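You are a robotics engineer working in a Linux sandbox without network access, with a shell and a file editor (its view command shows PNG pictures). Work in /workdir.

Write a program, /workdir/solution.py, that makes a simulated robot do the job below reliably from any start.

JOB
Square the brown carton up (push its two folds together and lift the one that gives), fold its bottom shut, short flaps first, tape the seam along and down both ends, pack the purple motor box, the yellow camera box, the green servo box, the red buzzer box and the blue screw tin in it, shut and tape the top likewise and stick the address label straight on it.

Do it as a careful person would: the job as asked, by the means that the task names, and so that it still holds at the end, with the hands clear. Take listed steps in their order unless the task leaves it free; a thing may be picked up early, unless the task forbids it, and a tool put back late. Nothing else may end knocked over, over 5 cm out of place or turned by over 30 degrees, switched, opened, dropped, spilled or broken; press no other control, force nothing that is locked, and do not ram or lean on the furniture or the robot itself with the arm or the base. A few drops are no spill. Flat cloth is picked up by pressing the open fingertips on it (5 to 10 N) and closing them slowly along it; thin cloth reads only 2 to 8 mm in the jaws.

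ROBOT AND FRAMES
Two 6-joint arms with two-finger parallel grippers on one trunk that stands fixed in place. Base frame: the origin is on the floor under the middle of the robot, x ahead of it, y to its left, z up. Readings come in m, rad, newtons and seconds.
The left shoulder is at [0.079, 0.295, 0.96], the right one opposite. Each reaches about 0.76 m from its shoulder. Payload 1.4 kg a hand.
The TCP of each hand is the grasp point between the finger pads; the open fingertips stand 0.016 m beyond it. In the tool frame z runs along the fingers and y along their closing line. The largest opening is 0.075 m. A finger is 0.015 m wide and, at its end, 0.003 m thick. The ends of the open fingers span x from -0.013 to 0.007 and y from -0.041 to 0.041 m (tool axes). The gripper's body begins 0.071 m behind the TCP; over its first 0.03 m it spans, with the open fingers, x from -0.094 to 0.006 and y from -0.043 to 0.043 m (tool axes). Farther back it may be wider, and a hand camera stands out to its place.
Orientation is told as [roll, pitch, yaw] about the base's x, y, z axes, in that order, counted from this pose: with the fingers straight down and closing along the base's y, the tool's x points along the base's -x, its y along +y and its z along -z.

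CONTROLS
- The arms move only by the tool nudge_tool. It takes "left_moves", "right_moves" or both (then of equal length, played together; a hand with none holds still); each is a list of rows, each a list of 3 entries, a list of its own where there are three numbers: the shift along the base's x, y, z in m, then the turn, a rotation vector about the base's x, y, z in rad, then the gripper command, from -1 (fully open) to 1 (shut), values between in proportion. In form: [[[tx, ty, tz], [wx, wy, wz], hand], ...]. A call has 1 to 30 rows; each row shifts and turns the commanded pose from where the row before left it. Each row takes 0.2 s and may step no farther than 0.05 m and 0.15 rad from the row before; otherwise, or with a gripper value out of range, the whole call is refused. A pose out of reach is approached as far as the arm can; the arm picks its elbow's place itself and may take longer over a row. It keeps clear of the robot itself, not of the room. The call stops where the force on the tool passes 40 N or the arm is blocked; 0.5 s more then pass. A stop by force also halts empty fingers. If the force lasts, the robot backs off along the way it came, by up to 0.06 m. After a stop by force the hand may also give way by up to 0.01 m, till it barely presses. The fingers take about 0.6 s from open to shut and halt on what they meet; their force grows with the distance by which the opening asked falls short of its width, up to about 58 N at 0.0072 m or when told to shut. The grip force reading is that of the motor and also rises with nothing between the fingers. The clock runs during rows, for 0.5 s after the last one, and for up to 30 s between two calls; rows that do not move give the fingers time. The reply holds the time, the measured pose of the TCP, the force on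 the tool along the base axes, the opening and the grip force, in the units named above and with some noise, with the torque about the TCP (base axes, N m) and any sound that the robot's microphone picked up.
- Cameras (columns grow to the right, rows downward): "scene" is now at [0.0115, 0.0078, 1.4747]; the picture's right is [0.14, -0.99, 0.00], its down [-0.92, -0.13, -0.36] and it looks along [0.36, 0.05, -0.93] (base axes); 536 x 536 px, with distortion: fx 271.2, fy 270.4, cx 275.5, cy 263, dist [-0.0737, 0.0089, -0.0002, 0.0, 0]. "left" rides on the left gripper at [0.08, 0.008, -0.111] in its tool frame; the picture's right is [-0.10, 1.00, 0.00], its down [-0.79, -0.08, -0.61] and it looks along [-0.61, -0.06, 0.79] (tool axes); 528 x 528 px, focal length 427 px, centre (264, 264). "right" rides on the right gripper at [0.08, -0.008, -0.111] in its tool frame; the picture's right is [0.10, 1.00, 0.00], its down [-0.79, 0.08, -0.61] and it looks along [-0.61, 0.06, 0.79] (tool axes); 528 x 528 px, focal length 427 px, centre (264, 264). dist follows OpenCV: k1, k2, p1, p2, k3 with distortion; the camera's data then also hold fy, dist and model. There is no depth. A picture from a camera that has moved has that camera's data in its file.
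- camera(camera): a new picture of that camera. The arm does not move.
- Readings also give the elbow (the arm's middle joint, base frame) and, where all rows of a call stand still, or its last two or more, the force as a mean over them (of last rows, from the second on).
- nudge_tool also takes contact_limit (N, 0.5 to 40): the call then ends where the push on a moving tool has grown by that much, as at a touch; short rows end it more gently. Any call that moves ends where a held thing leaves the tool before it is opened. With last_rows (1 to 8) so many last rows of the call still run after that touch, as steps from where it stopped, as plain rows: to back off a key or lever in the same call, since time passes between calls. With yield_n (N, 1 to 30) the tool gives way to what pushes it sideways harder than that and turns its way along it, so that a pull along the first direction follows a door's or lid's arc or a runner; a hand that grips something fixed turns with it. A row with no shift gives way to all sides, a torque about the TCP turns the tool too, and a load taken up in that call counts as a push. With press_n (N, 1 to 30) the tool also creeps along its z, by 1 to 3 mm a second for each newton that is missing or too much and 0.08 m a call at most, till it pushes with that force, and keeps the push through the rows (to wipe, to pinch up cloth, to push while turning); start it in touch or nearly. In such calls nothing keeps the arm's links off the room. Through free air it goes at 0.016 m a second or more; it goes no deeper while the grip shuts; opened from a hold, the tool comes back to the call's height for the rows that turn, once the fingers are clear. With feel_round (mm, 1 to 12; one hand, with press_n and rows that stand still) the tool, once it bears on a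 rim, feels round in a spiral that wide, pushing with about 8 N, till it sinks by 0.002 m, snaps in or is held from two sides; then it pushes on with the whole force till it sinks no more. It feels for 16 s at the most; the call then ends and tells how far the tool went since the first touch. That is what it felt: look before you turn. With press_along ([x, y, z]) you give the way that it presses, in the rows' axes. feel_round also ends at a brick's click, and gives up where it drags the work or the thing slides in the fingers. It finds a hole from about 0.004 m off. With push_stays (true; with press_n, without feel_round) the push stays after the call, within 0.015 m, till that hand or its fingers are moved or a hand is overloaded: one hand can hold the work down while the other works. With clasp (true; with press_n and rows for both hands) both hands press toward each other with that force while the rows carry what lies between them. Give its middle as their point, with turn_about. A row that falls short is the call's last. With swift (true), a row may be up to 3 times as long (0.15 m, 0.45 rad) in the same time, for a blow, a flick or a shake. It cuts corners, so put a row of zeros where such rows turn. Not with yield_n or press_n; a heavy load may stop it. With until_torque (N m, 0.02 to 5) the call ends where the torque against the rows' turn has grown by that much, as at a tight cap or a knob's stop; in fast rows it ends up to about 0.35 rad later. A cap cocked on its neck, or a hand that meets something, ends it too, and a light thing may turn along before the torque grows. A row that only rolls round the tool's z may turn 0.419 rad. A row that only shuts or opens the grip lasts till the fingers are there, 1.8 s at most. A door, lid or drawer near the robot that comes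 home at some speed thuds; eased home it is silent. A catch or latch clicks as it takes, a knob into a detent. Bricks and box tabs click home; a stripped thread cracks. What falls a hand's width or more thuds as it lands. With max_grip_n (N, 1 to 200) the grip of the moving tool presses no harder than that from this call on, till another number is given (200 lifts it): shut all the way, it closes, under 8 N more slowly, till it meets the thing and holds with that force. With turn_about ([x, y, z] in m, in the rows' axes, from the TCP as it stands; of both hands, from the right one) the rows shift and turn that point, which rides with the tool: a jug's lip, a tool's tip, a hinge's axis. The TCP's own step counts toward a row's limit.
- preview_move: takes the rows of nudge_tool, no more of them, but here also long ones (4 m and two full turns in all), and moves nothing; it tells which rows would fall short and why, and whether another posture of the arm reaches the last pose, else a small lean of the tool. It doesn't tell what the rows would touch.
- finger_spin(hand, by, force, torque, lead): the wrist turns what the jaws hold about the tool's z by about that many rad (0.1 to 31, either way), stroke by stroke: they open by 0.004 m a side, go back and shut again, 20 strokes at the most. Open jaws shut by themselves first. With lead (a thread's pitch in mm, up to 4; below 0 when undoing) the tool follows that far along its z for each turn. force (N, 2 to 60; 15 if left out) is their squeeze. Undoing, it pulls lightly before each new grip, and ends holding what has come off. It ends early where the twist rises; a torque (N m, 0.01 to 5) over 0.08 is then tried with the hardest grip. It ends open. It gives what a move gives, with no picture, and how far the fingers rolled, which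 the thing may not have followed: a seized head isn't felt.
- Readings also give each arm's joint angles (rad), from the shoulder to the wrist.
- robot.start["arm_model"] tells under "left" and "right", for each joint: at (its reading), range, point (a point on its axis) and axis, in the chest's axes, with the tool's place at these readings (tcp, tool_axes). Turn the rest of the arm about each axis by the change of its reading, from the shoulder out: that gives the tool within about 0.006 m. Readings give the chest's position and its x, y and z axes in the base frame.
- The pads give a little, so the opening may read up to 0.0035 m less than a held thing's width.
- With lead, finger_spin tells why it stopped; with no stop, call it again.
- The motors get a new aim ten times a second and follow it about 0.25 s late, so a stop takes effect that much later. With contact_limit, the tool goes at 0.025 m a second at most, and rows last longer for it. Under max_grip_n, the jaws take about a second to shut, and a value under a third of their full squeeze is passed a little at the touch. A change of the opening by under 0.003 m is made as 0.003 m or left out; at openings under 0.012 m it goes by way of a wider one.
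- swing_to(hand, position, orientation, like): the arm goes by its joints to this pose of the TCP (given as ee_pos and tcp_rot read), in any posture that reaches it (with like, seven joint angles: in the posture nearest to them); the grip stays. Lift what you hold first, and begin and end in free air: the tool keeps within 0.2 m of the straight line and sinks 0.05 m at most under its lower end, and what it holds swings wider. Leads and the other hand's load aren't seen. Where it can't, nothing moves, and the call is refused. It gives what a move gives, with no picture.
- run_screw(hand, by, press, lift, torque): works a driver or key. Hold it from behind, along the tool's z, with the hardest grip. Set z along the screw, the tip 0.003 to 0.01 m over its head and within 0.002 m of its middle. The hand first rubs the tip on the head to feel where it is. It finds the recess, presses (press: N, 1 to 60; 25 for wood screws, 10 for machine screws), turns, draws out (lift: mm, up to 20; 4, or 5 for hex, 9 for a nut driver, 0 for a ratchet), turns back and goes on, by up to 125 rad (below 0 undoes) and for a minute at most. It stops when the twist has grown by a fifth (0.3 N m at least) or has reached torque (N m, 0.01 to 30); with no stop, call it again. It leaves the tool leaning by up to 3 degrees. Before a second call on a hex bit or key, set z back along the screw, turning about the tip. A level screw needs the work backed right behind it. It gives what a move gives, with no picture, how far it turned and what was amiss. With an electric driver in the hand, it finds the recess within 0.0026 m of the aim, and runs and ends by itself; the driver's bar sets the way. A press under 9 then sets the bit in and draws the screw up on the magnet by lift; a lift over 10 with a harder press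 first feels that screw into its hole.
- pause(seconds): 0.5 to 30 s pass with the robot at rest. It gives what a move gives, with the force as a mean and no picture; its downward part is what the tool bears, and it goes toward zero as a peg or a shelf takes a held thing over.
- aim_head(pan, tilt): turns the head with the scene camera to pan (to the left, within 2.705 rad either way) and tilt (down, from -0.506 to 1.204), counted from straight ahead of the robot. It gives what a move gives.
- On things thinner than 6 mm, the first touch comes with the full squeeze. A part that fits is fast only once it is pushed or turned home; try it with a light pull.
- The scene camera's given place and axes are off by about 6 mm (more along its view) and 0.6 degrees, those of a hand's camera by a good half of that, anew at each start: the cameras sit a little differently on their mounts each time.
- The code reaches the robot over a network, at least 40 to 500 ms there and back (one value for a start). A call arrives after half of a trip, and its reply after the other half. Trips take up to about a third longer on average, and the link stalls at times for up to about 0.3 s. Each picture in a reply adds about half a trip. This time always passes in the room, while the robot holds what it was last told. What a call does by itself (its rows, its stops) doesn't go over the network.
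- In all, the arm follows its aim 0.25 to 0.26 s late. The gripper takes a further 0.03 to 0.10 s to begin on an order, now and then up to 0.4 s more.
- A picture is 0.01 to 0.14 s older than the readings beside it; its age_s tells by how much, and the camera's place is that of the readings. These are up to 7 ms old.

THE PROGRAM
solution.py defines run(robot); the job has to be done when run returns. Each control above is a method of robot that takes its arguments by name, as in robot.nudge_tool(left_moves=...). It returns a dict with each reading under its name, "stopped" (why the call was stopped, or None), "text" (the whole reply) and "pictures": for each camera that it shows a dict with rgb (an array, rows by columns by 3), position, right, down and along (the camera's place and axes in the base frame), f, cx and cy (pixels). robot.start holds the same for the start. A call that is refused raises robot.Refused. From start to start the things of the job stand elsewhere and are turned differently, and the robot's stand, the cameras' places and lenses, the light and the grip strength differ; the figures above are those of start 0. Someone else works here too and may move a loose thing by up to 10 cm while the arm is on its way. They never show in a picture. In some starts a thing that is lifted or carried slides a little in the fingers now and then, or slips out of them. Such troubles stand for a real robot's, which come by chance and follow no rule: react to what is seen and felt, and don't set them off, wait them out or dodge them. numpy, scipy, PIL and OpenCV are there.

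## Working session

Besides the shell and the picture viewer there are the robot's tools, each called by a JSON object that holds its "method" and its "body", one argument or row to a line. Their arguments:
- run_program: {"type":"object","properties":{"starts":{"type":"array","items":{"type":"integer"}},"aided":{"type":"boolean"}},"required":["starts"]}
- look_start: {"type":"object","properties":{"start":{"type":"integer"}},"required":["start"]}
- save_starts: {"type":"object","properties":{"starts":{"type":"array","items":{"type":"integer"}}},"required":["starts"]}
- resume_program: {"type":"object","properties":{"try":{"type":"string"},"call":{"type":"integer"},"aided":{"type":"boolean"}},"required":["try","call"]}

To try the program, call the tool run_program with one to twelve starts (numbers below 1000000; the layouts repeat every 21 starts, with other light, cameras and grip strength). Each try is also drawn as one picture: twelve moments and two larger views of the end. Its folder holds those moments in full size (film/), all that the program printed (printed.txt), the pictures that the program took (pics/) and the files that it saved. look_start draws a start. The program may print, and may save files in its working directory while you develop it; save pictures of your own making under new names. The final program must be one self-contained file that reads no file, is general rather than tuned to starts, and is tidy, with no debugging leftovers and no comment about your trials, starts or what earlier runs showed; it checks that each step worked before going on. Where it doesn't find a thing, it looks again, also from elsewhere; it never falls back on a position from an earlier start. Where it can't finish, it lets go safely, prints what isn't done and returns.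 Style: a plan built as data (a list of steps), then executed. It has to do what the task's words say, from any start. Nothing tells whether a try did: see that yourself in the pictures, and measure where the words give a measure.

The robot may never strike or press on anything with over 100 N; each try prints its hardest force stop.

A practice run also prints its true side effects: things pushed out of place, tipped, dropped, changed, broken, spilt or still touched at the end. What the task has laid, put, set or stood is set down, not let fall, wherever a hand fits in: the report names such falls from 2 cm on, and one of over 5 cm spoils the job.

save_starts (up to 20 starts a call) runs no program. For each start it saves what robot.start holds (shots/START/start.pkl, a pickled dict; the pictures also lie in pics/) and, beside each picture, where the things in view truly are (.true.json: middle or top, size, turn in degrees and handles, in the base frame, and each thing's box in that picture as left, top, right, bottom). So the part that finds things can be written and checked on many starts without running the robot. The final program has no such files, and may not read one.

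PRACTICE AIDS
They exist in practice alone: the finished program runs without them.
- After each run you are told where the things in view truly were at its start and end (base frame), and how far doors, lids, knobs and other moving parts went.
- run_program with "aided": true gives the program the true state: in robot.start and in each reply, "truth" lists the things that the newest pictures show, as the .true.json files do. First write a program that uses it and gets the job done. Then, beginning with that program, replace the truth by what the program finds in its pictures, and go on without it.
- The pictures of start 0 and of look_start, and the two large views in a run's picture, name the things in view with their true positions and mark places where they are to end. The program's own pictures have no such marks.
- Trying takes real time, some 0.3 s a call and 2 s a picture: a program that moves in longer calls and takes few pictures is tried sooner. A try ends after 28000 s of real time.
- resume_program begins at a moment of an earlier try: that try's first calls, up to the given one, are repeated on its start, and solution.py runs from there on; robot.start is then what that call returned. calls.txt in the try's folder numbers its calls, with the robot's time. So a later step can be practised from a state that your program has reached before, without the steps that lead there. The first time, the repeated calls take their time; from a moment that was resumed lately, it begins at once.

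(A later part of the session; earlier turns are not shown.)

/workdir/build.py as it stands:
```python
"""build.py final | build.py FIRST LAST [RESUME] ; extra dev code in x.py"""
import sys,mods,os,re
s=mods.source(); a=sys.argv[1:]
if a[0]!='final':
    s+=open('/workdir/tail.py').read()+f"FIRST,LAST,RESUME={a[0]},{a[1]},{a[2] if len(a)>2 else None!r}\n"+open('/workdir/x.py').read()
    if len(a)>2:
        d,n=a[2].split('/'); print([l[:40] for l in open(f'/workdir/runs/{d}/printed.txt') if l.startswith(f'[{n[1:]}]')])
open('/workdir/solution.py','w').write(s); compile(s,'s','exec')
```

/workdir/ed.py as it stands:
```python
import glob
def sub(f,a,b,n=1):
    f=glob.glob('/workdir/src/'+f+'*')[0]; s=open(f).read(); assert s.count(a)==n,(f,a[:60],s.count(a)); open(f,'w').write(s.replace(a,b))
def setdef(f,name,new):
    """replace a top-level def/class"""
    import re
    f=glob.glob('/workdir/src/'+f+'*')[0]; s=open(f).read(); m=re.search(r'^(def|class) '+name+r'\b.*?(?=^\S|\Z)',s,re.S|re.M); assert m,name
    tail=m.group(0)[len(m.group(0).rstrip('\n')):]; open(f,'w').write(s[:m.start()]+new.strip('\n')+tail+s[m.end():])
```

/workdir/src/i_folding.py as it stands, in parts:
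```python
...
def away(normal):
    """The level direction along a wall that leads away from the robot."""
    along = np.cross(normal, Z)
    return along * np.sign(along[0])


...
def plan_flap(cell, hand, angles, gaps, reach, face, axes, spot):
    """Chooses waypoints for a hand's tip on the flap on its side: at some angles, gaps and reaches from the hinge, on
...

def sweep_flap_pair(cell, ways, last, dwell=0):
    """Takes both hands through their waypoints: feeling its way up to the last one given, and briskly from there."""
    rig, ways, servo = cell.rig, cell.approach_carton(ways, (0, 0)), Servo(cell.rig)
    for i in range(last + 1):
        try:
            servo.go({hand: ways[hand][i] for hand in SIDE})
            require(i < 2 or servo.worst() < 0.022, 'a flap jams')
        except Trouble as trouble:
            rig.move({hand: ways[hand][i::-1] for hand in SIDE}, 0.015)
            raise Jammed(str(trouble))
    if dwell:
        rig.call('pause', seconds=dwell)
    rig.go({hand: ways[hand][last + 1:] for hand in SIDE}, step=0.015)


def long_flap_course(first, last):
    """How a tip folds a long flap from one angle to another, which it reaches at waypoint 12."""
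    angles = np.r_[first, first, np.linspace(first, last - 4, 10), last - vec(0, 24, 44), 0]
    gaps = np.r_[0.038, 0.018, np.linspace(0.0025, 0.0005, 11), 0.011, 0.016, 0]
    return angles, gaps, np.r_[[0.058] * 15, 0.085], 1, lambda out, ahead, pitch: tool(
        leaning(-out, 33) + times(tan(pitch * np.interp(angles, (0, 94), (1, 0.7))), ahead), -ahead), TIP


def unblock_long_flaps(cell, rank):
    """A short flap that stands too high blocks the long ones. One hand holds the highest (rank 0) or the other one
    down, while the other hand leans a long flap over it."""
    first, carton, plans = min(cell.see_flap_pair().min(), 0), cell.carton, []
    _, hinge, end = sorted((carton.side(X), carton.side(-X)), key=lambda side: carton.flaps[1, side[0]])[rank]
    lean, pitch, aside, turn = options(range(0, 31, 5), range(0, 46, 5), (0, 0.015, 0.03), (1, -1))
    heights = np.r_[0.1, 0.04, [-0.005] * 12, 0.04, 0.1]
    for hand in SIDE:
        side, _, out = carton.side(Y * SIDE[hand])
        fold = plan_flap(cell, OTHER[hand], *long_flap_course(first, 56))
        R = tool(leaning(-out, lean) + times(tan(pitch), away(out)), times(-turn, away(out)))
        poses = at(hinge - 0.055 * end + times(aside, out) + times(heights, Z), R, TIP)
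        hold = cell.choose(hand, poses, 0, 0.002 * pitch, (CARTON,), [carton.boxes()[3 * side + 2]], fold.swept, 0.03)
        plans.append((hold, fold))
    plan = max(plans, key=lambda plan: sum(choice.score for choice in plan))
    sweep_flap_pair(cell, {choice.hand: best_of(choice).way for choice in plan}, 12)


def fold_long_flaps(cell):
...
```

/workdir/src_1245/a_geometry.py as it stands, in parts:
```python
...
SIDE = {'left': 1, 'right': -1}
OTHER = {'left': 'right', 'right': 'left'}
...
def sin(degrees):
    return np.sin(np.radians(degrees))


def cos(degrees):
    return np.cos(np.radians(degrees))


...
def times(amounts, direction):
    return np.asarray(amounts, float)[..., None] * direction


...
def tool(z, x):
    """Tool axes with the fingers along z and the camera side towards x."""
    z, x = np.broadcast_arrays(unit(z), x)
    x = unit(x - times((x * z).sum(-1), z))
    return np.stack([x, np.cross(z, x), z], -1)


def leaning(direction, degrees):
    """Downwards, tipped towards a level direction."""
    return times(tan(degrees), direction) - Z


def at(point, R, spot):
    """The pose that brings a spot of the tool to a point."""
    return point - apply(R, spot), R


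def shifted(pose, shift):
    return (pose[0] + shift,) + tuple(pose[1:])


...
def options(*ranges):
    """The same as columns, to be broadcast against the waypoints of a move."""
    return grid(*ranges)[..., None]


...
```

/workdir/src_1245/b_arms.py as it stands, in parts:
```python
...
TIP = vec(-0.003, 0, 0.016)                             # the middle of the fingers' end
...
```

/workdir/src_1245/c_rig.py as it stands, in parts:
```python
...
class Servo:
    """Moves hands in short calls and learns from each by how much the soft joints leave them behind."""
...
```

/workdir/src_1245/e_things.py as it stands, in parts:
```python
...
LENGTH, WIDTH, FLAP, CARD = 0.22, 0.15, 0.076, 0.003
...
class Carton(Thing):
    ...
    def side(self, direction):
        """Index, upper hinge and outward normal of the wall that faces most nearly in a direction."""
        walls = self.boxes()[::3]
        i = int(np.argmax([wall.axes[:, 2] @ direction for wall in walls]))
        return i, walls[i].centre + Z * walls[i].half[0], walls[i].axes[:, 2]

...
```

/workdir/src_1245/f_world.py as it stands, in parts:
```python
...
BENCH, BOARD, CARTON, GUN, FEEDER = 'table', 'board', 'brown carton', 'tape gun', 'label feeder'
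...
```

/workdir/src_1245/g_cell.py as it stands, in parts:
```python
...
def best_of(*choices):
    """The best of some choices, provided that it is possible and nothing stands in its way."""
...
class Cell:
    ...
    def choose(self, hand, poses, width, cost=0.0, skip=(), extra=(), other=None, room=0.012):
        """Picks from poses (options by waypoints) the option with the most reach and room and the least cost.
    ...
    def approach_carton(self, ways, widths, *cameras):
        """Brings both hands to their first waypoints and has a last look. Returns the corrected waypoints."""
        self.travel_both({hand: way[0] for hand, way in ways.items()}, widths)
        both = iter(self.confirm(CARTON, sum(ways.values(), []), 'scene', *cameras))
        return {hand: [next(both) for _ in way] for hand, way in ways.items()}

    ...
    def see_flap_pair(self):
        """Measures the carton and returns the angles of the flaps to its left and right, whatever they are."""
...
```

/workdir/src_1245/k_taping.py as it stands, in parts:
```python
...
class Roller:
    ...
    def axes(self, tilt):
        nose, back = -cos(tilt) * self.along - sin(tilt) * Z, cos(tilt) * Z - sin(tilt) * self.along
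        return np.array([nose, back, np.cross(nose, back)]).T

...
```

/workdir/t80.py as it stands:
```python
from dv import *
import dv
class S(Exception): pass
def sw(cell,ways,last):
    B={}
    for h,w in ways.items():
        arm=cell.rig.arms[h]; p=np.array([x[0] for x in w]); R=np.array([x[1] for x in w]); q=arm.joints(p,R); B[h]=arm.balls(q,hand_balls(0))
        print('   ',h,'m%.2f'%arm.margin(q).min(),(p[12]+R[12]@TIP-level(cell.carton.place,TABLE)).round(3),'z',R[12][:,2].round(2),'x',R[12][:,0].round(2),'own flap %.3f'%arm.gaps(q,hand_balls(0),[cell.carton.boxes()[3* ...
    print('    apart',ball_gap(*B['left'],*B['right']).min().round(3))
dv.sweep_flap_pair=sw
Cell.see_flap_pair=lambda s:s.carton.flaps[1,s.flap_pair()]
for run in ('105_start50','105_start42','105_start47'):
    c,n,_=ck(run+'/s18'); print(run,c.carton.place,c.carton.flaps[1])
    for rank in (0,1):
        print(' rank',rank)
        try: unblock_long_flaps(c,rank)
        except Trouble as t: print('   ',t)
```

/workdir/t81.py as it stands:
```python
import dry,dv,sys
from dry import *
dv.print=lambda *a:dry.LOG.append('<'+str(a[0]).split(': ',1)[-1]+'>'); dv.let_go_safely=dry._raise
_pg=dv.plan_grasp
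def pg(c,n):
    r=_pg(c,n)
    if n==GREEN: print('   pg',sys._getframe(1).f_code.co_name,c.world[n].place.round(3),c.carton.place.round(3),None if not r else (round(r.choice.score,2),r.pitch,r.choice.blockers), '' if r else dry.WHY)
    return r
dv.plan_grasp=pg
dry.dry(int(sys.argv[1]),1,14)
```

```bash
cd /workdir; awk '($1>=615 && $1<=646) || /see/' runs/106_start50/log.txt | cut -c1-175; echo; awk '$1>=708 && $1<=760' runs/106_start50/log.txt | cut -c1-150; cat h1.txt | cut -c1-220
```

```text
   see 604 mine 0.451,-0.001,156 sk87 fl[-1 74  0 81]
615 1151 12 fold_long_flaps:2054/sweep_flap_pair:2013 lF[-8  2  0] o0.0 491.6,99.5,152.9 rF[ 4  1 -1] o0.0 408.7,-105.9,144.7  
616 1154 13 park:1337/travel_both:1328 lF[3 2 3] o0.0 338.1,411.3,300.2 rF[ 3 -2  3] o0.0 342.4,-416.1,294.4  
617 0 scene g:3063/see_carton:1450   
   see 617 mine 0.449,-0.005,158 sk89 fl[ 0 74  9 81] | true 0.460,0.000,0.788,-21 up1.00 FT8 BT1 RT77
618 1166 15 approach_carton:1436/travel_both:1328 lF[-1  0  2] o0.0 389.4,11.8,192.3 rF[1 0 2] o0.0 406.0,-113.3,148.9  
619 0 scene approach_carton:1437/confirm:1412   
620 1167 1 unblock_long_flaps:2043/sweep_flap_pair:2010 lF[-1  0  2] o0.0 390.0,11.7,192.3 rF[-1  0  1] o0.0 405.6,-112.4,149.1  
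621 1169 8 unblock_long_flaps:2043/sweep_flap_pair:2010 lF[-1  0  2] o0.0 394.2,16.7,130.9 rF[-4 -2  0] o0.0 414.1,-91.4,150.1  
622 1171 6 unblock_long_flaps:2043/sweep_flap_pair:2010 lF[-2  0  4] o0.0 395.8,16.3,84.4 rF[-5 -2  0] o0.0 421.8,-78.0,151.7  
623 1172 1 unblock_long_flaps:2043/sweep_flap_pair:2010 lF[0 0 3] o0.0 396.8,15.9,85.0 rF[-5 -2  0] o0.0 422.6,-73.7,151.1  
624 1173 1 unblock_long_flaps:2043/sweep_flap_pair:2010 lF[-1 -1  3] o0.0 398.2,16.5,85.1 rF[-6 -4  0] o0.0 425.6,-69.7,149.6  
625 1174 1 unblock_long_flaps:2043/sweep_flap_pair:2010 lF[ 1 -1  2] o0.0 398.3,16.9,84.7 rF[-6 -4  0] o0.0 427.5,-65.8,149.3  
626 1175 2 unblock_long_flaps:2043/sweep_flap_pair:2010 lF[ 3 -2  0] o0.0 398.6,18.3,83.8 rF[-6 -4  2] o0.0 429.2,-58.3,146.3  
627 1176 1 unblock_long_flaps:2043/sweep_flap_pair:2010 lF[ 4 -2  0] o0.0 398.2,17.3,84.1 rF[-5 -5  1] o0.0 431.9,-52.7,145.5  
628 1176 1 unblock_long_flaps:2043/sweep_flap_pair:2010 lF[ 5 -2  0] o0.0 398.2,17.3,85.2 rF[-5 -4  0] o0.0 432.4,-48.9,142.4  
629 1177 1 unblock_long_flaps:2043/sweep_flap_pair:2010 lF[ 5 -2  1] o0.0 397.3,18.3,85.1 rF[-6 -5  0] o0.0 435.5,-42.8,138.6  
630 1178 1 unblock_long_flaps:2043/sweep_flap_pair:2010 lF[ 4 -2  0] o0.0 396.9,18.0,85.2 rF[-4 -4  1] o0.0 436.1,-40.0,133.7  
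631 1179 1 unblock_long_flaps:2043/sweep_flap_pair:2010 lF[ 5 -2  0] o0.0 397.0,18.2,85.1 rF[-5 -6  1] o0.0 438.6,-36.0,131.2  
632 1180 1 unblock_long_flaps:2043/sweep_flap_pair:2010 lF[ 4 -2  1] o0.0 397.0,18.4,85.5 rF[-6 -5  2] o0.0 440.7,-32.8,126.9  
633 1183 10 unblock_long_flaps:2043/sweep_flap_pair:2017 lF[ 1  0 -4] o0.0 396.6,7.4,190.6 rF[ 1  0 -2] o0.0 424.4,-73.3,172.6  
634 1186 15 park:1337/travel_both:1328 lF[4 1 3] o0.0 336.0,411.8,299.3 rF[ 0 -1 -3] o0.0 341.7,-415.5,293.6  
635 0 scene g:3063/see_carton:1450   
   see 635 mine 0.457,0.042,181 sk89 fl[ 1 71  4 81] | true 0.467,0.047,0.788,2 up1.00 BT1 RT77 FT7 BW91
636 1191 13 approach_carton:1436/travel_both:1328 lF[-7  0  0] o0.0 446.2,150.4,153.5 rF[-6 -2  0] o0.0 460.0,-74.0,147.4  
637 0 scene approach_carton:1437/confirm:1412   
638 1192 1 fold_long_flaps:2054/sweep_flap_pair:2010 lF[-7  0 -1] o0.0 446.5,150.4,153.1 rF[ 1 -1  2] o0.0 460.5,-72.8,147.5  
639 1194 3 fold_long_flaps:2054/sweep_flap_pair:2010 lF[-6  0  0] o0.0 451.8,137.1,151.4 rF[-8 -2 -1] o0.0 459.2,-52.8,151.4  
640 1195 2 fold_long_flaps:2054/sweep_flap_pair:2010 lF[-6  1 -1] o0.0 453.5,120.4,152.0 rF[-8 -3  0] o0.0 459.9,-36.8,152.7  
641 1196 2 fold_long_flaps:2054/sweep_flap_pair:2010 lF[-8  3  0] o0.0 453.1,113.6,150.4 rF[-8 -4  0] o0.0 459.5,-29.3,150.4  
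642 1197 2 fold_long_flaps:2054/sweep_flap_pair:2010 lF[-5  8  4] o0.0 453.0,109.2,146.7 rF[-9 -7  2] o0.0 458.6,-21.9,148.2  
643 1198 2 fold_long_flaps:2054/sweep_flap_pair:2010 lF[-6 16  7] o0.0 452.6,105.9,142.2 rF[ -7 -14   4] o0.0 458.5,-19.9,142.7  
644 1199 3 fold_long_flaps:2054/sweep_flap_pair:2010 lF[-5 23 13] o0.0 452.8,104.3,133.3 rF[ -4 -22  15] o0.0 457.4,-16.1,141.0  
645 1201 3 fold_long_flaps:2054/sweep_flap_pair:2010 lF[1 4 4] o0.0 452.7,110.0,132.0 rF[ 4 -4  3] o0.0 457.1,-21.6,139.2 stopped in row 3 (right hand): the force on the tool 
646 1204 12 fold_long_flaps:2054/sweep_flap_pair:2013 lF[ 2 -2  0] o0.0 455.3,149.7,147.2 rF[7 1 0] o0.0 462.4,-66.4,148.4  
648 0 scene g:3063/see_carton:1450   
   see 648 mine 0.461,0.041,181 sk89 fl[ 1 70  4 81] | true 0.472,0.046,0.788,2 up1.00 BT1 RT77 FT8 BW91
666 0 scene g:3063/see_carton:1450   
   see 666 mine 0.463,0.082,178 sk89 fl[ 0 69  9 81] | true 0.474,0.089,0.787,-2 up1.00 BT1 RT77 LT84 BW91 RW89 BB90
679 0 scene g:3063/see_carton:1450   
   see 679 mine 0.466,0.078,177 sk89 fl[ 0 69 10 81] | true 0.477,0.085,0.787,-3 up1.00 BT1 RT77 BW91 RW89 BB90
697 0 scene g:3063/see_carton:1450   
   see 697 mine 0.460,0.101,180 sk89 fl[ 0 69 11 81] | true 0.470,0.106,0.787,0 up1.00 BT1 RT77 LT84 FT9 BW91 RW89 BB90
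   see 697 mine 0.460,0.100,180 sk89 fl[ 0 70 11 81] | true 0.470,0.106,0.787,0 up1.00 BT1 RT77 LT84 FT9 BW91 RW89 BB90
710 0 scene g:3063/see_carton:1450   
   see 710 mine 0.462,0.097,179 sk89 fl[ 0 69 11 81] | true 0.472,0.103,0.787,-0 up1.00 BT1 RT77 LT84 FT9 BW91 RW89 BB90
728 0 scene g:3063/see_carton:1450   
   see 728 mine 0.461,0.102,180 sk89 fl[ 1 74 18 81] | true 0.471,0.107,0.787,0 up1.00 BT1 RT81 LT84 FT21 BW90 RW90 BB90
746 0 scene g:3063/see_carton:1450   
   see 746 mine 0.461,0.095,179 sk88 fl[42 73 45 85] | true 0.471,0.099,0.787,-0 up1.00 BT45 RT87 FT47 LT87 BW91 RW89 BB90
764 0 scene g:3063/see_carton:1450   
   see 764 mine 0.461,0.095,179 sk88 fl[44 73 46 85] | true 0.471,0.100,0.787,-0 up1.00 BT48 RT87 FT49 LT88 BW91 RW89 BB90
   see 764 mine 0.461,0.095,179 sk88 fl[45 73 46 86] | true 0.471,0.100,0.787,-0 up1.00 BT48 RT87 FT49 LT88 BW91 RW89 BB90
   see 764 mine 0.462,0.095,179 sk88 fl[44 72 46 86] | true 0.471,0.100,0.787,-0 up1.00 BT48 RT87 FT49 LT88 BW91 RW89 BB90
   see 764 mine 0.461,0.095,179 sk88 fl[45 72 46 86] | true 0.471,0.100,0.787,-0 up1.00 BT48 RT87 FT49 LT88 BW91 RW89 BB90
   see 775 mine 0.452,0.003,160 sk89 fl[43 73 46 85] | true 0.463,0.006,0.788,-20 up1.00 FT49 BT46
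   see 775 mine 0.452,0.003,160 sk89 fl[43 74 47 85] | true 0.463,0.006,0.788,-20 up1.00 FT49 BT46
   see 859 mine 0.443,0.008,160 sk89 fl[84 74 84 82] | true 0.454,0.012,0.788,-20 up1.00 FT90 RT90

708 1308 12 fold_long_flaps:2054/sweep_flap_pair:2013 lF[-7 -1  0] o0.0 459.1,208.7,152.6 rF[8 4 1] o0.0 456.5,-9.8,144.1  
709 1312 15 park:1337/travel_both:1328 lF[5 2 2] o0.0 341.4,409.0,297.2 rF[ 3 -2  3] o0.0 340.4,-412.4,295.4  
710 0 scene g:3063/see_carton:1450   
711 1321 15 approach_carton:1436/travel_both:1328 lF[-2  1  1] o0.0 398.4,102.6,191.4 rF[-7 -3  0] o0.0 456.8,-13.5,146.2  
712 0 scene approach_carton:1437/confirm:1412   
713 1322 1 unblock_long_flaps:2043/sweep_flap_pair:2010 lF[-4  3 -2] o0.0 398.5,102.0,190.7 rF[-8 -2  0] o0.0 458.4,-12.7,147.0  
714 1325 8 unblock_long_flaps:2043/sweep_flap_pair:2010 lF[0 0 3] o0.0 401.0,100.3,129.6 rF[-9 -5 -1] o0.0 464.2,2.6,151.1  
715 1327 6 unblock_long_flaps:2043/sweep_flap_pair:2010 lF[-1  1  4] o0.0 404.3,98.5,85.1 rF[-9 -3 -1] o0.0 461.5,17.3,152.0  
716 1328 1 unblock_long_flaps:2043/sweep_flap_pair:2010 lF[0 1 4] o0.0 405.4,97.8,85.4 rF[-6 -2  0] o0.0 461.8,23.4,151.5  
717 1329 1 unblock_long_flaps:2043/sweep_flap_pair:2010 lF[ 2 -1  2] o0.0 405.1,97.9,83.8 rF[-8 -5 -1] o0.0 461.4,28.0,151.2  
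718 1330 1 unblock_long_flaps:2043/sweep_flap_pair:2010 lF[ 3 -2  1] o0.0 405.1,97.9,84.0 rF[-9 -7 -2] o0.0 460.9,31.6,148.4  
719 1330 2 unblock_long_flaps:2043/sweep_flap_pair:2010 lF[ 4 -2  0] o0.0 405.4,98.6,85.2 rF[-9 -8  0] o0.0 462.1,37.8,147.5  
720 1332 1 unblock_long_flaps:2043/sweep_flap_pair:2010 lF[ 4 -2 -1] o0.0 405.4,98.8,85.2 rF[ -7 -10   1] o0.0 460.4,41.7,144.7  
721 1332 2 unblock_long_flaps:2043/sweep_flap_pair:2010 lF[ 4 -1  0] o0.0 405.0,98.3,85.9 rF[ -7 -11   4] o0.0 459.9,45.8,143.0  
722 1334 2 unblock_long_flaps:2043/sweep_flap_pair:2010 lF[ 4 -3  1] o0.0 404.4,98.1,85.7 rF[-7 -9  4] o0.0 459.5,54.8,138.2  
723 1334 1 unblock_long_flaps:2043/sweep_flap_pair:2010 lF[ 4 -3  0] o0.0 404.3,98.5,84.8 rF[ -9 -10   3] o0.0 459.8,61.3,133.8  
724 1335 1 unblock_long_flaps:2043/sweep_flap_pair:2010 lF[ 5 -2  0] o0.0 404.3,98.6,84.8 rF[ -9 -10   4] o0.0 460.3,64.8,130.4  
725 1336 1 unblock_long_flaps:2043/sweep_flap_pair:2010 lF[ 4 -1  0] o0.0 403.8,99.6,84.7 rF[ -9 -12   7] o0.0 460.1,65.6,129.1  
726 1339 10 unblock_long_flaps:2043/sweep_flap_pair:2017 lF[ 0  0 -3] o0.0 405.8,99.8,188.8 rF[-8 -4 -2] o0.0 462.7,26.9,175.0  
727 1343 16 park:1337/travel_both:1328 lF[ 2  2 -2] o0.0 337.5,423.4,295.7 rF[ 3 -1  3] o0.0 339.6,-411.5,292.0  
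728 0 scene g:3063/see_carton:1450   
729 1348 15 approach_carton:1436/travel_both:1328 lF[-6 -1 -1] o0.0 456.8,222.6,149.4 rF[-8 -4  0] o0.0 457.3,-10.5,145.4  
730 0 scene approach_carton:1437/confirm:1412   
731 1349 1 fold_long_flaps:2054/sweep_flap_pair:2010 lF[-6 -1  0] o0.0 456.8,222.5,149.4 rF[-7 -3  0] o0.0 457.4,-10.3,145.4  
732 1350 3 fold_long_flaps:2054/sweep_flap_pair:2010 lF[-7  1  0] o0.0 458.1,199.7,152.1 rF[-8 -3  0] o0.0 464.0,10.1,151.9  
733 1352 3 fold_long_flaps:2054/sweep_flap_pair:2010 lF[-6  0  0] o0.0 459.6,182.1,152.5 rF[-8 -5 -2] o0.0 460.1,22.3,152.8  
734 1353 2 fold_long_flaps:2054/sweep_flap_pair:2010 lF[0 2 3] o0.0 460.8,172.4,151.8 rF[-9 -4 -1] o0.0 462.1,33.5,151.3  
735 1354 2 fold_long_flaps:2054/sweep_flap_pair:2010 lF[0 4 2] o0.0 459.6,164.1,147.5 rF[-9 -8  0] o0.0 460.5,37.8,148.1  
736 1355 2 fold_long_flaps:2054/sweep_flap_pair:2010 lF[-6  6  3] o0.0 459.0,158.1,143.6 rF[ -6 -12   5] o0.0 460.0,42.2,146.5  
737 1356 3 fold_long_flaps:2054/sweep_flap_pair:2010 lF[-4 11  6] o0.0 458.0,152.8,137.6 rF[ -3 -13  10] o0.0 460.7,53.1,141.1  
738 1358 2 fold_long_flaps:2054/sweep_flap_pair:2010 lF[-3  9  3] o0.0 458.0,138.1,130.0 rF[ -8 -11   2] o0.0 462.3,71.0,126.5  
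739 1358 2 fold_long_flaps:2054/sweep_flap_pair:2010 lF[-2  8  4] o0.0 458.4,129.8,124.0 rF[ 1 -6  5] o0.0 461.9,75.0,124.3  
740 1360 2 fold_long_flaps:2054/sweep_flap_pair:2010 lF[-1  6  6] o0.0 458.4,124.7,116.9 rF[-6 -8  3] o0.0 461.8,80.6,115.8  
741 1361 2 fold_long_flaps:2054/sweep_flap_pair:2010 lF[-2  6  7] o0.0 458.6,119.8,107.6 rF[ 0 -4  5] o0.0 461.6,86.2,107.9  
742 1362 2 fold_long_flaps:2054/sweep_flap_pair:2010 lF[-3  4  6] o0.0 460.2,114.5,97.5 rF[8 2 4] o0.0 462.3,88.9,93.2  
743 1363 2 fold_long_flaps:2054/sweep_flap_pair:2010 lF[-2  2  5] o0.0 461.2,113.8,94.0 rF[9 4 5] o0.0 462.2,88.4,93.0  
744 1366 9 fold_long_flaps:2054/sweep_flap_pair:2017 lF[ 0 -1 -2] o0.0 456.8,181.6,175.0 rF[7 3 0] o0.0 462.3,31.2,170.3  
745 1370 16 park:1337/travel_both:1328 lF[2 2 3] o0.0 334.7,419.3,296.0 rF[ 4 -1  2] o0.0 341.5,-412.0,292.2  
746 0 scene g:3063/see_carton:1450   
747 1375 15 approach_carton:1436/travel_both:1328 lF[-5  0 -1] o0.0 456.6,215.4,153.5 rF[-7 -2  0] o0.0 457.8,-18.0,146.6  
748 0 scene approach_carton:1437/confirm:1412   
749 1376 1 fold_long_flaps:2054/sweep_flap_pair:2010 lF[-5  0  0] o0.0 456.8,215.4,153.5 rF[-7 -2  0] o0.0 458.0,-17.9,146.7  
750 1377 3 fold_long_flaps:2054/sweep_flap_pair:2010 lF[0 0 2] o0.0 457.5,192.4,150.9 rF[-9 -4 -1] o0.0 465.5,2.8,150.9  
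751 1379 3 fold_long_flaps:2054/sweep_flap_pair:2010 lF[-6 -1  0] o0.0 459.7,176.2,149.3 rF[-8 -3 -1] o0.0 461.8,15.8,152.5  
752 1380 2 fold_long_flaps:2054/sweep_flap_pair:2010 lF[-1  1  1] o0.0 459.5,164.0,149.7 rF[-8 -4 -2] o0.0 463.8,27.5,151.8  
753 1381 2 fold_long_flaps:2054/sweep_flap_pair:2010 lF[4 0 0] o0.0 459.2,155.1,149.0 rF[-9 -4 -1] o0.0 462.6,34.6,149.9  
754 1382 2 fold_long_flaps:2054/sweep_flap_pair:2010 lF[0 0 2] o0.0 460.2,144.5,146.5 rF[-9 -4  0] o0.0 461.0,42.9,143.7  
755 1383 2 fold_long_flaps:2054/sweep_flap_pair:2010 lF[0 1 2] o0.0 459.4,136.7,141.2 rF[-8 -4 -1] o0.0 465.1,54.9,139.8  
756 1384 2 fold_long_flaps:2054/sweep_flap_pair:2010 lF[0 0 3] o0.0 458.1,130.3,132.9 rF[-4 -4  1] o0.0 460.3,60.8,132.5  
757 1386 2 fold_long_flaps:2054/sweep_flap_pair:2010 lF[-1  2  3] o0.0 457.5,122.5,124.4 rF[-10  -5   1] o0.0 461.8,67.2,124.1  
758 1387 2 fold_long_flaps:2054/sweep_flap_pair:2010 lF[-4  2  4] o0.0 457.8,117.9,116.5 rF[-6 -4  2] o0.0 462.3,71.6,117.3  
759 1388 2 fold_long_flaps:2054/sweep_flap_pair:2010 lF[-2  1  5] o0.0 457.8,113.9,106.1 rF[0 0 4] o0.0 462.4,75.0,107.4  
760 1389 2 fold_long_flaps:2054/sweep_flap_pair:2010 lF[-2  2  6] o0.0 457.8,112.4,96.6 rF[-2 -2  5] o0.0 462.4,76.9,97.4  
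NOISE 13
Traceback (most recent call last):
  File "/workdir/t81.py", line 3, in <module>
    dv.print=lambda *a:dry.LOG.append('<'+str(a[0]).split(': ',1)[-1]+'>'); dv.let_go_safely=dry._raise
                                                                                             ^^^^^^^^^^
AttributeError: 'function' object has no attribute '_raise'
NOISE 14
Traceback (most recent call last):
  File "/workdir/t81.py", line 3, in <module>
    dv.print=lambda *a:dry.LOG.append('<'+str(a[0]).split(': ',1)[-1]+'>'); dv.let_go_safely=dry._raise
                                                                                             ^^^^^^^^^^
AttributeError: 'function' object has no attribute '_raise'
NOISE 14
Traceback (most recent call last):
  File "/workdir/t81.py", line 3, in <module>
    dv.print=lambda *a:dry.LOG.append('<'+str(a[0]).split(': ',1)[-1]+'>'); dv.let_go_safely=dry._raise
                                                                                             ^^^^^^^^^^
AttributeError: 'function' object has no attribute '_raise'
NOISE 15
Traceback (most recent call last):
  File "/workdir/t81.py", line 3, in <module>
    dv.print=lambda *a:dry.LOG.append('<'+str(a[0]).split(': ',1)[-1]+'>'); dv.let_go_safely=dry._raise
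                                                                                             ^^^^^^^^^^
AttributeError: 'function' object has no attribute '_raise'
NOISE 16
Traceback (most recent call last):
  File "/workdir/t81.py", line 3, in <module>
    dv.print=lambda *a:dry.LOG.append('<'+str(a[0]).split(': ',1)[-1]+'>'); dv.let_go_safely=dry._raise
                                                                                             ^^^^^^^^^^
AttributeError: 'function' object has no attribute '_raise'
NOISE 15
Traceback (most recent call last):
  File "/workdir/t81.py", line 3, in <module>
    dv.print=lambda *a:dry.LOG.append('<'+str(a[0]).split(': ',1)[-1]+'>'); dv.let_go_safely=dry._raise
                                                                                             ^^^^^^^^^^
AttributeError: 'function' object has no attribute '_raise'
NOISE 16
Traceback (most recent call last):
  File "/workdir/t81.py", line 3, in <module>
    dv.print=lambda *a:dry.LOG.append('<'+str(a[0]).split(': ',1)[-1]+'>'); dv.let_go_safely=dry._raise
                                                                                             ^^^^^^^^^^
AttributeError: 'function' object has no attribute '_raise'
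NOISE 15
Traceback (most recent call last):
  File "/workdir/t81.py", line 3, in <module>
    dv.print=lambda *a:dry.LOG.append('<'+str(a[0]).split(': ',1)[-1]+'>'); dv.let_go_safely=dry._raise
                                                                                             ^^^^^^^^^^
AttributeError: 'function' object has no attribute '_raise'
NOISE 16
Traceback (most recent call last):
  File "/workdir/t81.py", line 3, in <module>
    dv.print=lambda *a:dry.LOG.append('<'+str(a[0]).split(': ',1)[-1]+'>'); dv.let_go_safely=dry._raise
                                                                                             ^^^^^^^^^^
AttributeError: 'function' object has no attribute '_raise'
```

```bash
cd /workdir; cat > e11.py <<'E'
from ed import *
setdef('i','unblock_long_flaps','''
def unblock_long_flaps(cell, rank):
    """A short flap that stands too high blocks the long ones. One hand straddles a long flap, so that it backs the
    carton and holds the highest (rank 0) or the other short flap down. The other hand leans its long flap over it."""
    first, carton, width, holds = min(cell.see_flap_pair().min(), 0), cell.carton, 0.04, []
    end = 0.048 * sorted((carton.side(X), carton.side(-X)), key=lambda side: carton.flaps[1, side[0]])[rank][2]
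    heights, inside = np.r_[0.1, 0.025, np.zeros(12), 0.025, 0.1], np.r_[0, 0, [width / 2 - CARD] * 11, 0, 0, 0]
    pitch, turn = options(range(0, 21, 5), (1, -1))
    for hand in SIDE:
        _, hinge, out = carton.side(Y * SIDE[hand])
        R = tool(leaning(away(out), pitch), times(turn, away(out)))
        poses = at(hinge + end - times(inside, out) + times(heights, Z), R, TIP)
        holds.append(cell.choose(hand, poses, width, 0.005 * pitch + 0.5 * (turn > 0), (CARTON,)))
    hold = best_of(*holds)
    fold = best_of(plan_flap(cell, OTHER[hold.hand], *long_flap_course(first, 62)))
    ways = {hold.hand: hold.way, fold.hand: [shifted(pose, end) for pose in fold.way]}
    sweep_flap_pair(cell, ways, 12, widths=(width, 0))
''')
sub('i',"def sweep_flap_pair(cell, ways, last, dwell=0):","def sweep_flap_pair(cell, ways, last, dwell=0, widths=(0, 0)):")
sub('i',"cell.approach_carton(ways, (0, 0)), Servo(cell.rig)","cell.approach_carton(ways, widths), Servo(cell.rig)")
E
python e11.py; sed -i 's/def sw(cell,ways,last)/def sw(cell,ways,last,widths)/' t80.py; python t80.py; sed -i 's/^import dry,dv,sys/import dry as D,dv,sys/; s/dry\./D./g' t81.py;  python build.py 19 19 105_start50/s18; (for a in "13 0" "14 7" "14 14" "15 0" "15 7" "15 14"; do set -- $a; echo NOISE $1; NOISE=$1 python t81.py $2; done > h1.txt 2>&1 &) ; sleep 1
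```

```text
105_start50 [  0.4509  -0.0014 156.3627] [-0.6171 77.1131  0.0931 81.1247]
 rank 0
    left m0.32 [-0.025  0.073  0.093] z [ 0.16 -0.07 -0.98] x [-0.9   0.39 -0.17] own flap -0.007
    right m0.97 [-0.052 -0.008  0.122] z [ 0.22  0.5  -0.84] x [-0.92  0.4  -0.  ] own flap -0.008
    apart 0.059
 rank 1
    right m0.33 [ 0.025 -0.073  0.093] z [ 0.31 -0.14 -0.94] x [-0.86  0.38 -0.34] own flap -0.006
    left m-9.00 [0.052 0.008 0.122] z [-0.05 -0.56 -0.83] x [-0.94  0.31 -0.15] own flap nan
    apart nan
105_start42 [  0.4517   0.0018 154.9116] [-0.3684 83.8943 -1.3313 82.4911]
 rank 0
    right m0.31 [ 0.023 -0.074  0.093] z [ 0.31 -0.15 -0.94] x [-0.85  0.4  -0.34] own flap -0.008
    left m-9.00 [0.052 0.007 0.122] z [-0.07 -0.56 -0.83] x [-0.93  0.33 -0.15] own flap nan
    apart nan
 rank 1
    left m0.32 [-0.023  0.074  0.093] z [ 0.16 -0.07 -0.98] x [-0.89  0.42 -0.17] own flap -0.006
    right m0.97 [-0.052 -0.007  0.122] z [ 0.23  0.49 -0.84] x [-0.91  0.42  0.  ] own flap -0.007
    apart 0.059
105_start47 [  0.4804  -0.002  155.9924] [-0.1697 83.4121 -0.493  80.7018]
 rank 0
    right m0.29 [ 0.024 -0.073  0.093] z [ 0.31 -0.14 -0.94] x [-0.86  0.38 -0.34] own flap -0.007
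    left m-9.00 [0.052 0.008 0.122] z [-0.   -0.58 -0.82] x [-0.94  0.28 -0.2 ] own flap nan
    apart nan
 rank 1
    right m0.26 [-0.065 -0.039  0.093] z [ 0.16 -0.07 -0.98] x [-0.9   0.4  -0.17] own flap -0.008
    left m0.58 [-0.038  0.043  0.122] z [-0.   -0.58 -0.82] x [-0.94  0.28 -0.2 ] own flap -0.007
    apart 0.041
[]
```

```bash
cd /workdir; cat > e12.py <<'E'
from ed import *
setdef('i','plan_flap','''
def plan_flap(cell, hand, angles, gaps, reach, face, axes, spot, shift=0):
    """Chooses waypoints for a hand's tip on the flap on its side: at some angles, gaps and reaches from the hinge's
    shifted middle, on the outer (1) or inner (-1) face. axes(out, ahead, pitch) gives the tool's axes."""
    (_, hinge, out), pitch = cell.carton.side(Y * SIDE[hand]), options(range(0, 46, 5))[0]
    up, off = times(cos(angles), Z) - times(sin(angles), out), times(sin(angles), Z) + times(cos(angles), out)
    points = hinge + shift + times(reach, up) + times(face * (CARD / 2 + gaps), off)
    return cell.choose(hand, at(points, axes(out, away(out), pitch), spot), 0, 0.005 * pitch, (CARTON,))
''')
setdef('i','unblock_long_flaps','''
def unblock_long_flaps(cell, rank):
    """A short flap that stands too high blocks the long ones. One hand straddles a long flap, so that it backs the
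    carton and holds the highest (rank 0) or the other short flap down. The other hand leans its long flap over it."""
    first, carton, width, plans = min(cell.see_flap_pair().min(), 0), cell.carton, 0.04, []
    shift = 0.048 * sorted((carton.side(X), carton.side(-X)), key=lambda side: carton.flaps[1, side[0]])[rank][2]
    heights, inside = np.r_[0.1, 0.025, np.zeros(12), 0.025, 0.1], np.r_[0, 0, [width / 2 - CARD] * 11, 0, 0, 0]
    pitch = options(range(0, 21, 5))[0]
    for hand in SIDE:
        _, hinge, out = carton.side(Y * SIDE[hand])
        R = tool(leaning(away(out), pitch), -away(out))
        poses = at(hinge + shift - times(inside, out) + times(heights, Z), R, TIP)
        plans.append([cell.choose(hand, poses, width, 0.005 * pitch, (CARTON,)),
                      plan_flap(cell, OTHER[hand], *long_flap_course(first, 62), shift)])
    plan = max(plans, key=lambda plan: sum(choice.score for choice in plan))
    sweep_flap_pair(cell, {choice.hand: best_of(choice).way for choice in plan}, 12, widths=(width, 0))
''')
E
python e12.py; python t80.py;  python build.py 19 19 105_start50/s18
```

```text
105_start50 [  0.4509  -0.0014 156.3627] [-0.6171 77.1131  0.0931 81.1247]
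 rank 0
    left m0.32 [-0.025  0.073  0.093] z [ 0.16 -0.07 -0.98] x [-0.9   0.39 -0.17] own flap -0.007
    right m0.97 [-0.052 -0.008  0.122] z [ 0.22  0.5  -0.84] x [-0.92  0.4  -0.  ] own flap -0.008
    apart 0.059
 rank 1
    left m0.25 [0.065 0.039 0.093] z [ 0.31 -0.14 -0.94] x [-0.86  0.38 -0.34] own flap -0.008
    right m0.78 [ 0.038 -0.042  0.122] z [ 0.22  0.5  -0.84] x [-0.92  0.4  -0.  ] own flap -0.007
    apart 0.059
105_start42 [  0.4517   0.0018 154.9116] [-0.3684 83.8943 -1.3313 82.4911]
 rank 0
    left m0.23 [0.066 0.037 0.093] z [ 0.31 -0.15 -0.94] x [-0.85  0.4  -0.34] own flap -0.008
    right m0.80 [ 0.037 -0.043  0.122] z [ 0.23  0.49 -0.84] x [-0.91  0.42  0.  ] own flap -0.007
    apart 0.059
 rank 1
    left m0.32 [-0.023  0.074  0.093] z [ 0.16 -0.07 -0.98] x [-0.89  0.42 -0.17] own flap -0.006
    right m0.97 [-0.052 -0.007  0.122] z [ 0.23  0.49 -0.84] x [-0.91  0.42  0.  ] own flap -0.007
    apart 0.059
105_start47 [  0.4804  -0.002  155.9924] [-0.1697 83.4121 -0.493  80.7018]
 rank 0
    right m0.29 [ 0.024 -0.073  0.093] z [ 0.31 -0.14 -0.94] x [-0.86  0.38 -0.34] own flap -0.007
    left m0.46 [0.052 0.008 0.122] z [ 0.11 -0.61 -0.79] x [-0.93  0.21 -0.29] own flap -0.009
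    apart 0.048
 rank 1
    left m0.23 [-0.024  0.073  0.093] z [ 0.16 -0.07 -0.98] x [-0.9   0.4  -0.17] own flap -0.006
    right m0.95 [-0.052 -0.008  0.122] z [ 0.22  0.5  -0.84] x [-0.91  0.41  0.  ] own flap -0.008
    apart 0.059
[]
```

{"method": "resume_program", "body": {
  "try": "105_start50",
  "call": 604,
  "aided": true
}}

```text
start 50: the program ran to its end; ended at 1207 s after 49 calls; force stops 1, the hardest at 43 N; side effects: none; picture: runs/107_start50/film.png
truly, at the start (base frame, m): brown carton middle [0.465, 0.035, 0.742], turned -90.0 degrees; purple motor box middle [0.463, 0.357, 0.764], turned -120.0 degrees; brown carton inside top [0.425, 0.035, 0.818], turned -90.0 degrees; yellow camera box middle [0.45, -0.274, 0.758], turned -167.0 degrees; green servo box middle [0.322, -0.367, 0.757], turned 95.0 degrees; red buzzer box middle [0.347, 0.336, 0.753], turned 57.0 degrees; blue screw tin middle [0.562, -0.26, 0.756], turned 14.0 degrees; address label middle [0.495, 0.245, 0.815], turned -90.0 degrees; brown carton back bottom flap middle [0.381, -0.115, 0.751], turned to 0.0 degrees (shut 90.0, open 0.0); brown carton left bottom flap middle [0.385, 0.07, 0.748], turned to 0.0 degrees (shut 90.0, open 0.0); brown carton front bottom flap middle [0.381, 0.035, 0.742], turned to 0.0 degrees (shut 90.0, open 0.0); brown carton back wall middle [0.465, -0.115, 0.751], turned to 178.0 degrees (shut 90.0, open 0.0); brown carton left wall middle [0.465, 0.07, 0.748], turned to 2.0 degrees (shut 90.0, open 0.0); label feeder middle [0.521, 0.245, 0.777], turned -90.0 degrees; brown carton back top flap middle [0.549, -0.115, 0.751], turned to 0.0 degrees (shut 90.0, open 0.0); brown carton left top flap middle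 [0.545, 0.07, 0.748], turned to 0.0 degrees (shut 90.0, open 0.0)
truly, at the end (base frame, m): brown carton middle [0.416, -0.137, 0.787], turned 158.0 degrees; purple motor box middle [0.435, -0.095, 0.767], turned 162.0 degrees; yellow camera box middle [0.47, -0.036, 0.763], turned -19.0 degrees; red buzzer box middle [0.519, -0.089, 0.76], turned 69.0 degrees; address label middle [0.495, 0.245, 0.815], turned -90.0 degrees; red tape gun middle [0.521, -0.407, 0.769], turned 55.0 degrees; brown carton front top flap middle [0.423, -0.119, 0.866], turned to 29.0 degrees (shut 90.0, open 0.0); label feeder middle [0.521, 0.245, 0.777], turned -90.0 degrees; brown carton left top flap middle [0.512, -0.092, 0.832], turned to 85.3 degrees (shut 90.0, open 0.0); brown carton right top flap middle [0.375, -0.037, 0.834], turned to 83.3 degrees (shut 90.0, open 0.0)
truly, parts that move: brown carton back bottom flap turns from 90 (shut) to 0 (open) degrees: 0 at the start, 0 to 90 on the way, 89.9 at the end; brown carton left bottom flap turns from 90 (shut) to 0 (open) degrees: 0 at the start, 0 to 89.7 on the way, 89.7 at the end; brown carton front bottom flap turns from 90 (shut) to 0 (open) degrees: 0 at the start, 0 to 0 on the way, 0 at the end; brown carton back wall turns from 90 (shut) to 0 (open) degrees: 178 at the start, 90.6 to 178 on the way, 90.6 at the end; brown carton left wall turns from 90 (shut) to 0 (open) degrees: 2 at the start, 2 to 2 on the way, 2 at the end; brown carton back top flap turns from 90 (shut) to 0 (open) degrees: 0 at the start, 0 to 16.6 on the way, 5.9 at the end; brown carton left top flap turns from 90 (shut) to 0 (open) degrees: 0 at the start, 0 to 88 on the way, 85.3 at the end; brown carton front top flap turns from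 90 (shut) to 0 (open) degrees: -0.5 at the start, -0.5 to 59.2 on the way, 29 at the end
   ! 614 ['fold_long_flaps:2053', 'sweep_flap_pair:2010'] stopped in row 3 (right hand): the force on the tool passed its limit  
   T 614 a move was stopped in row 3 (right hand): the force on the tool passed ['fold_long_flaps:2053', 'sweep_flap_pair:2010', 'go:545']
   T 615 a move was stopped in row 3 (right hand): the force on the tool passed ['fold_long_flaps:2053', 'sweep_flap_pair:2014']
[19] c653 1206s cpu7 fold the top's long fl: mine 0.476,-0.071,158 sk89 fl[96 75 96 80] | true 0.444,-0.065,0.787,-21 up1.00 FT29 LT85 RT83
```

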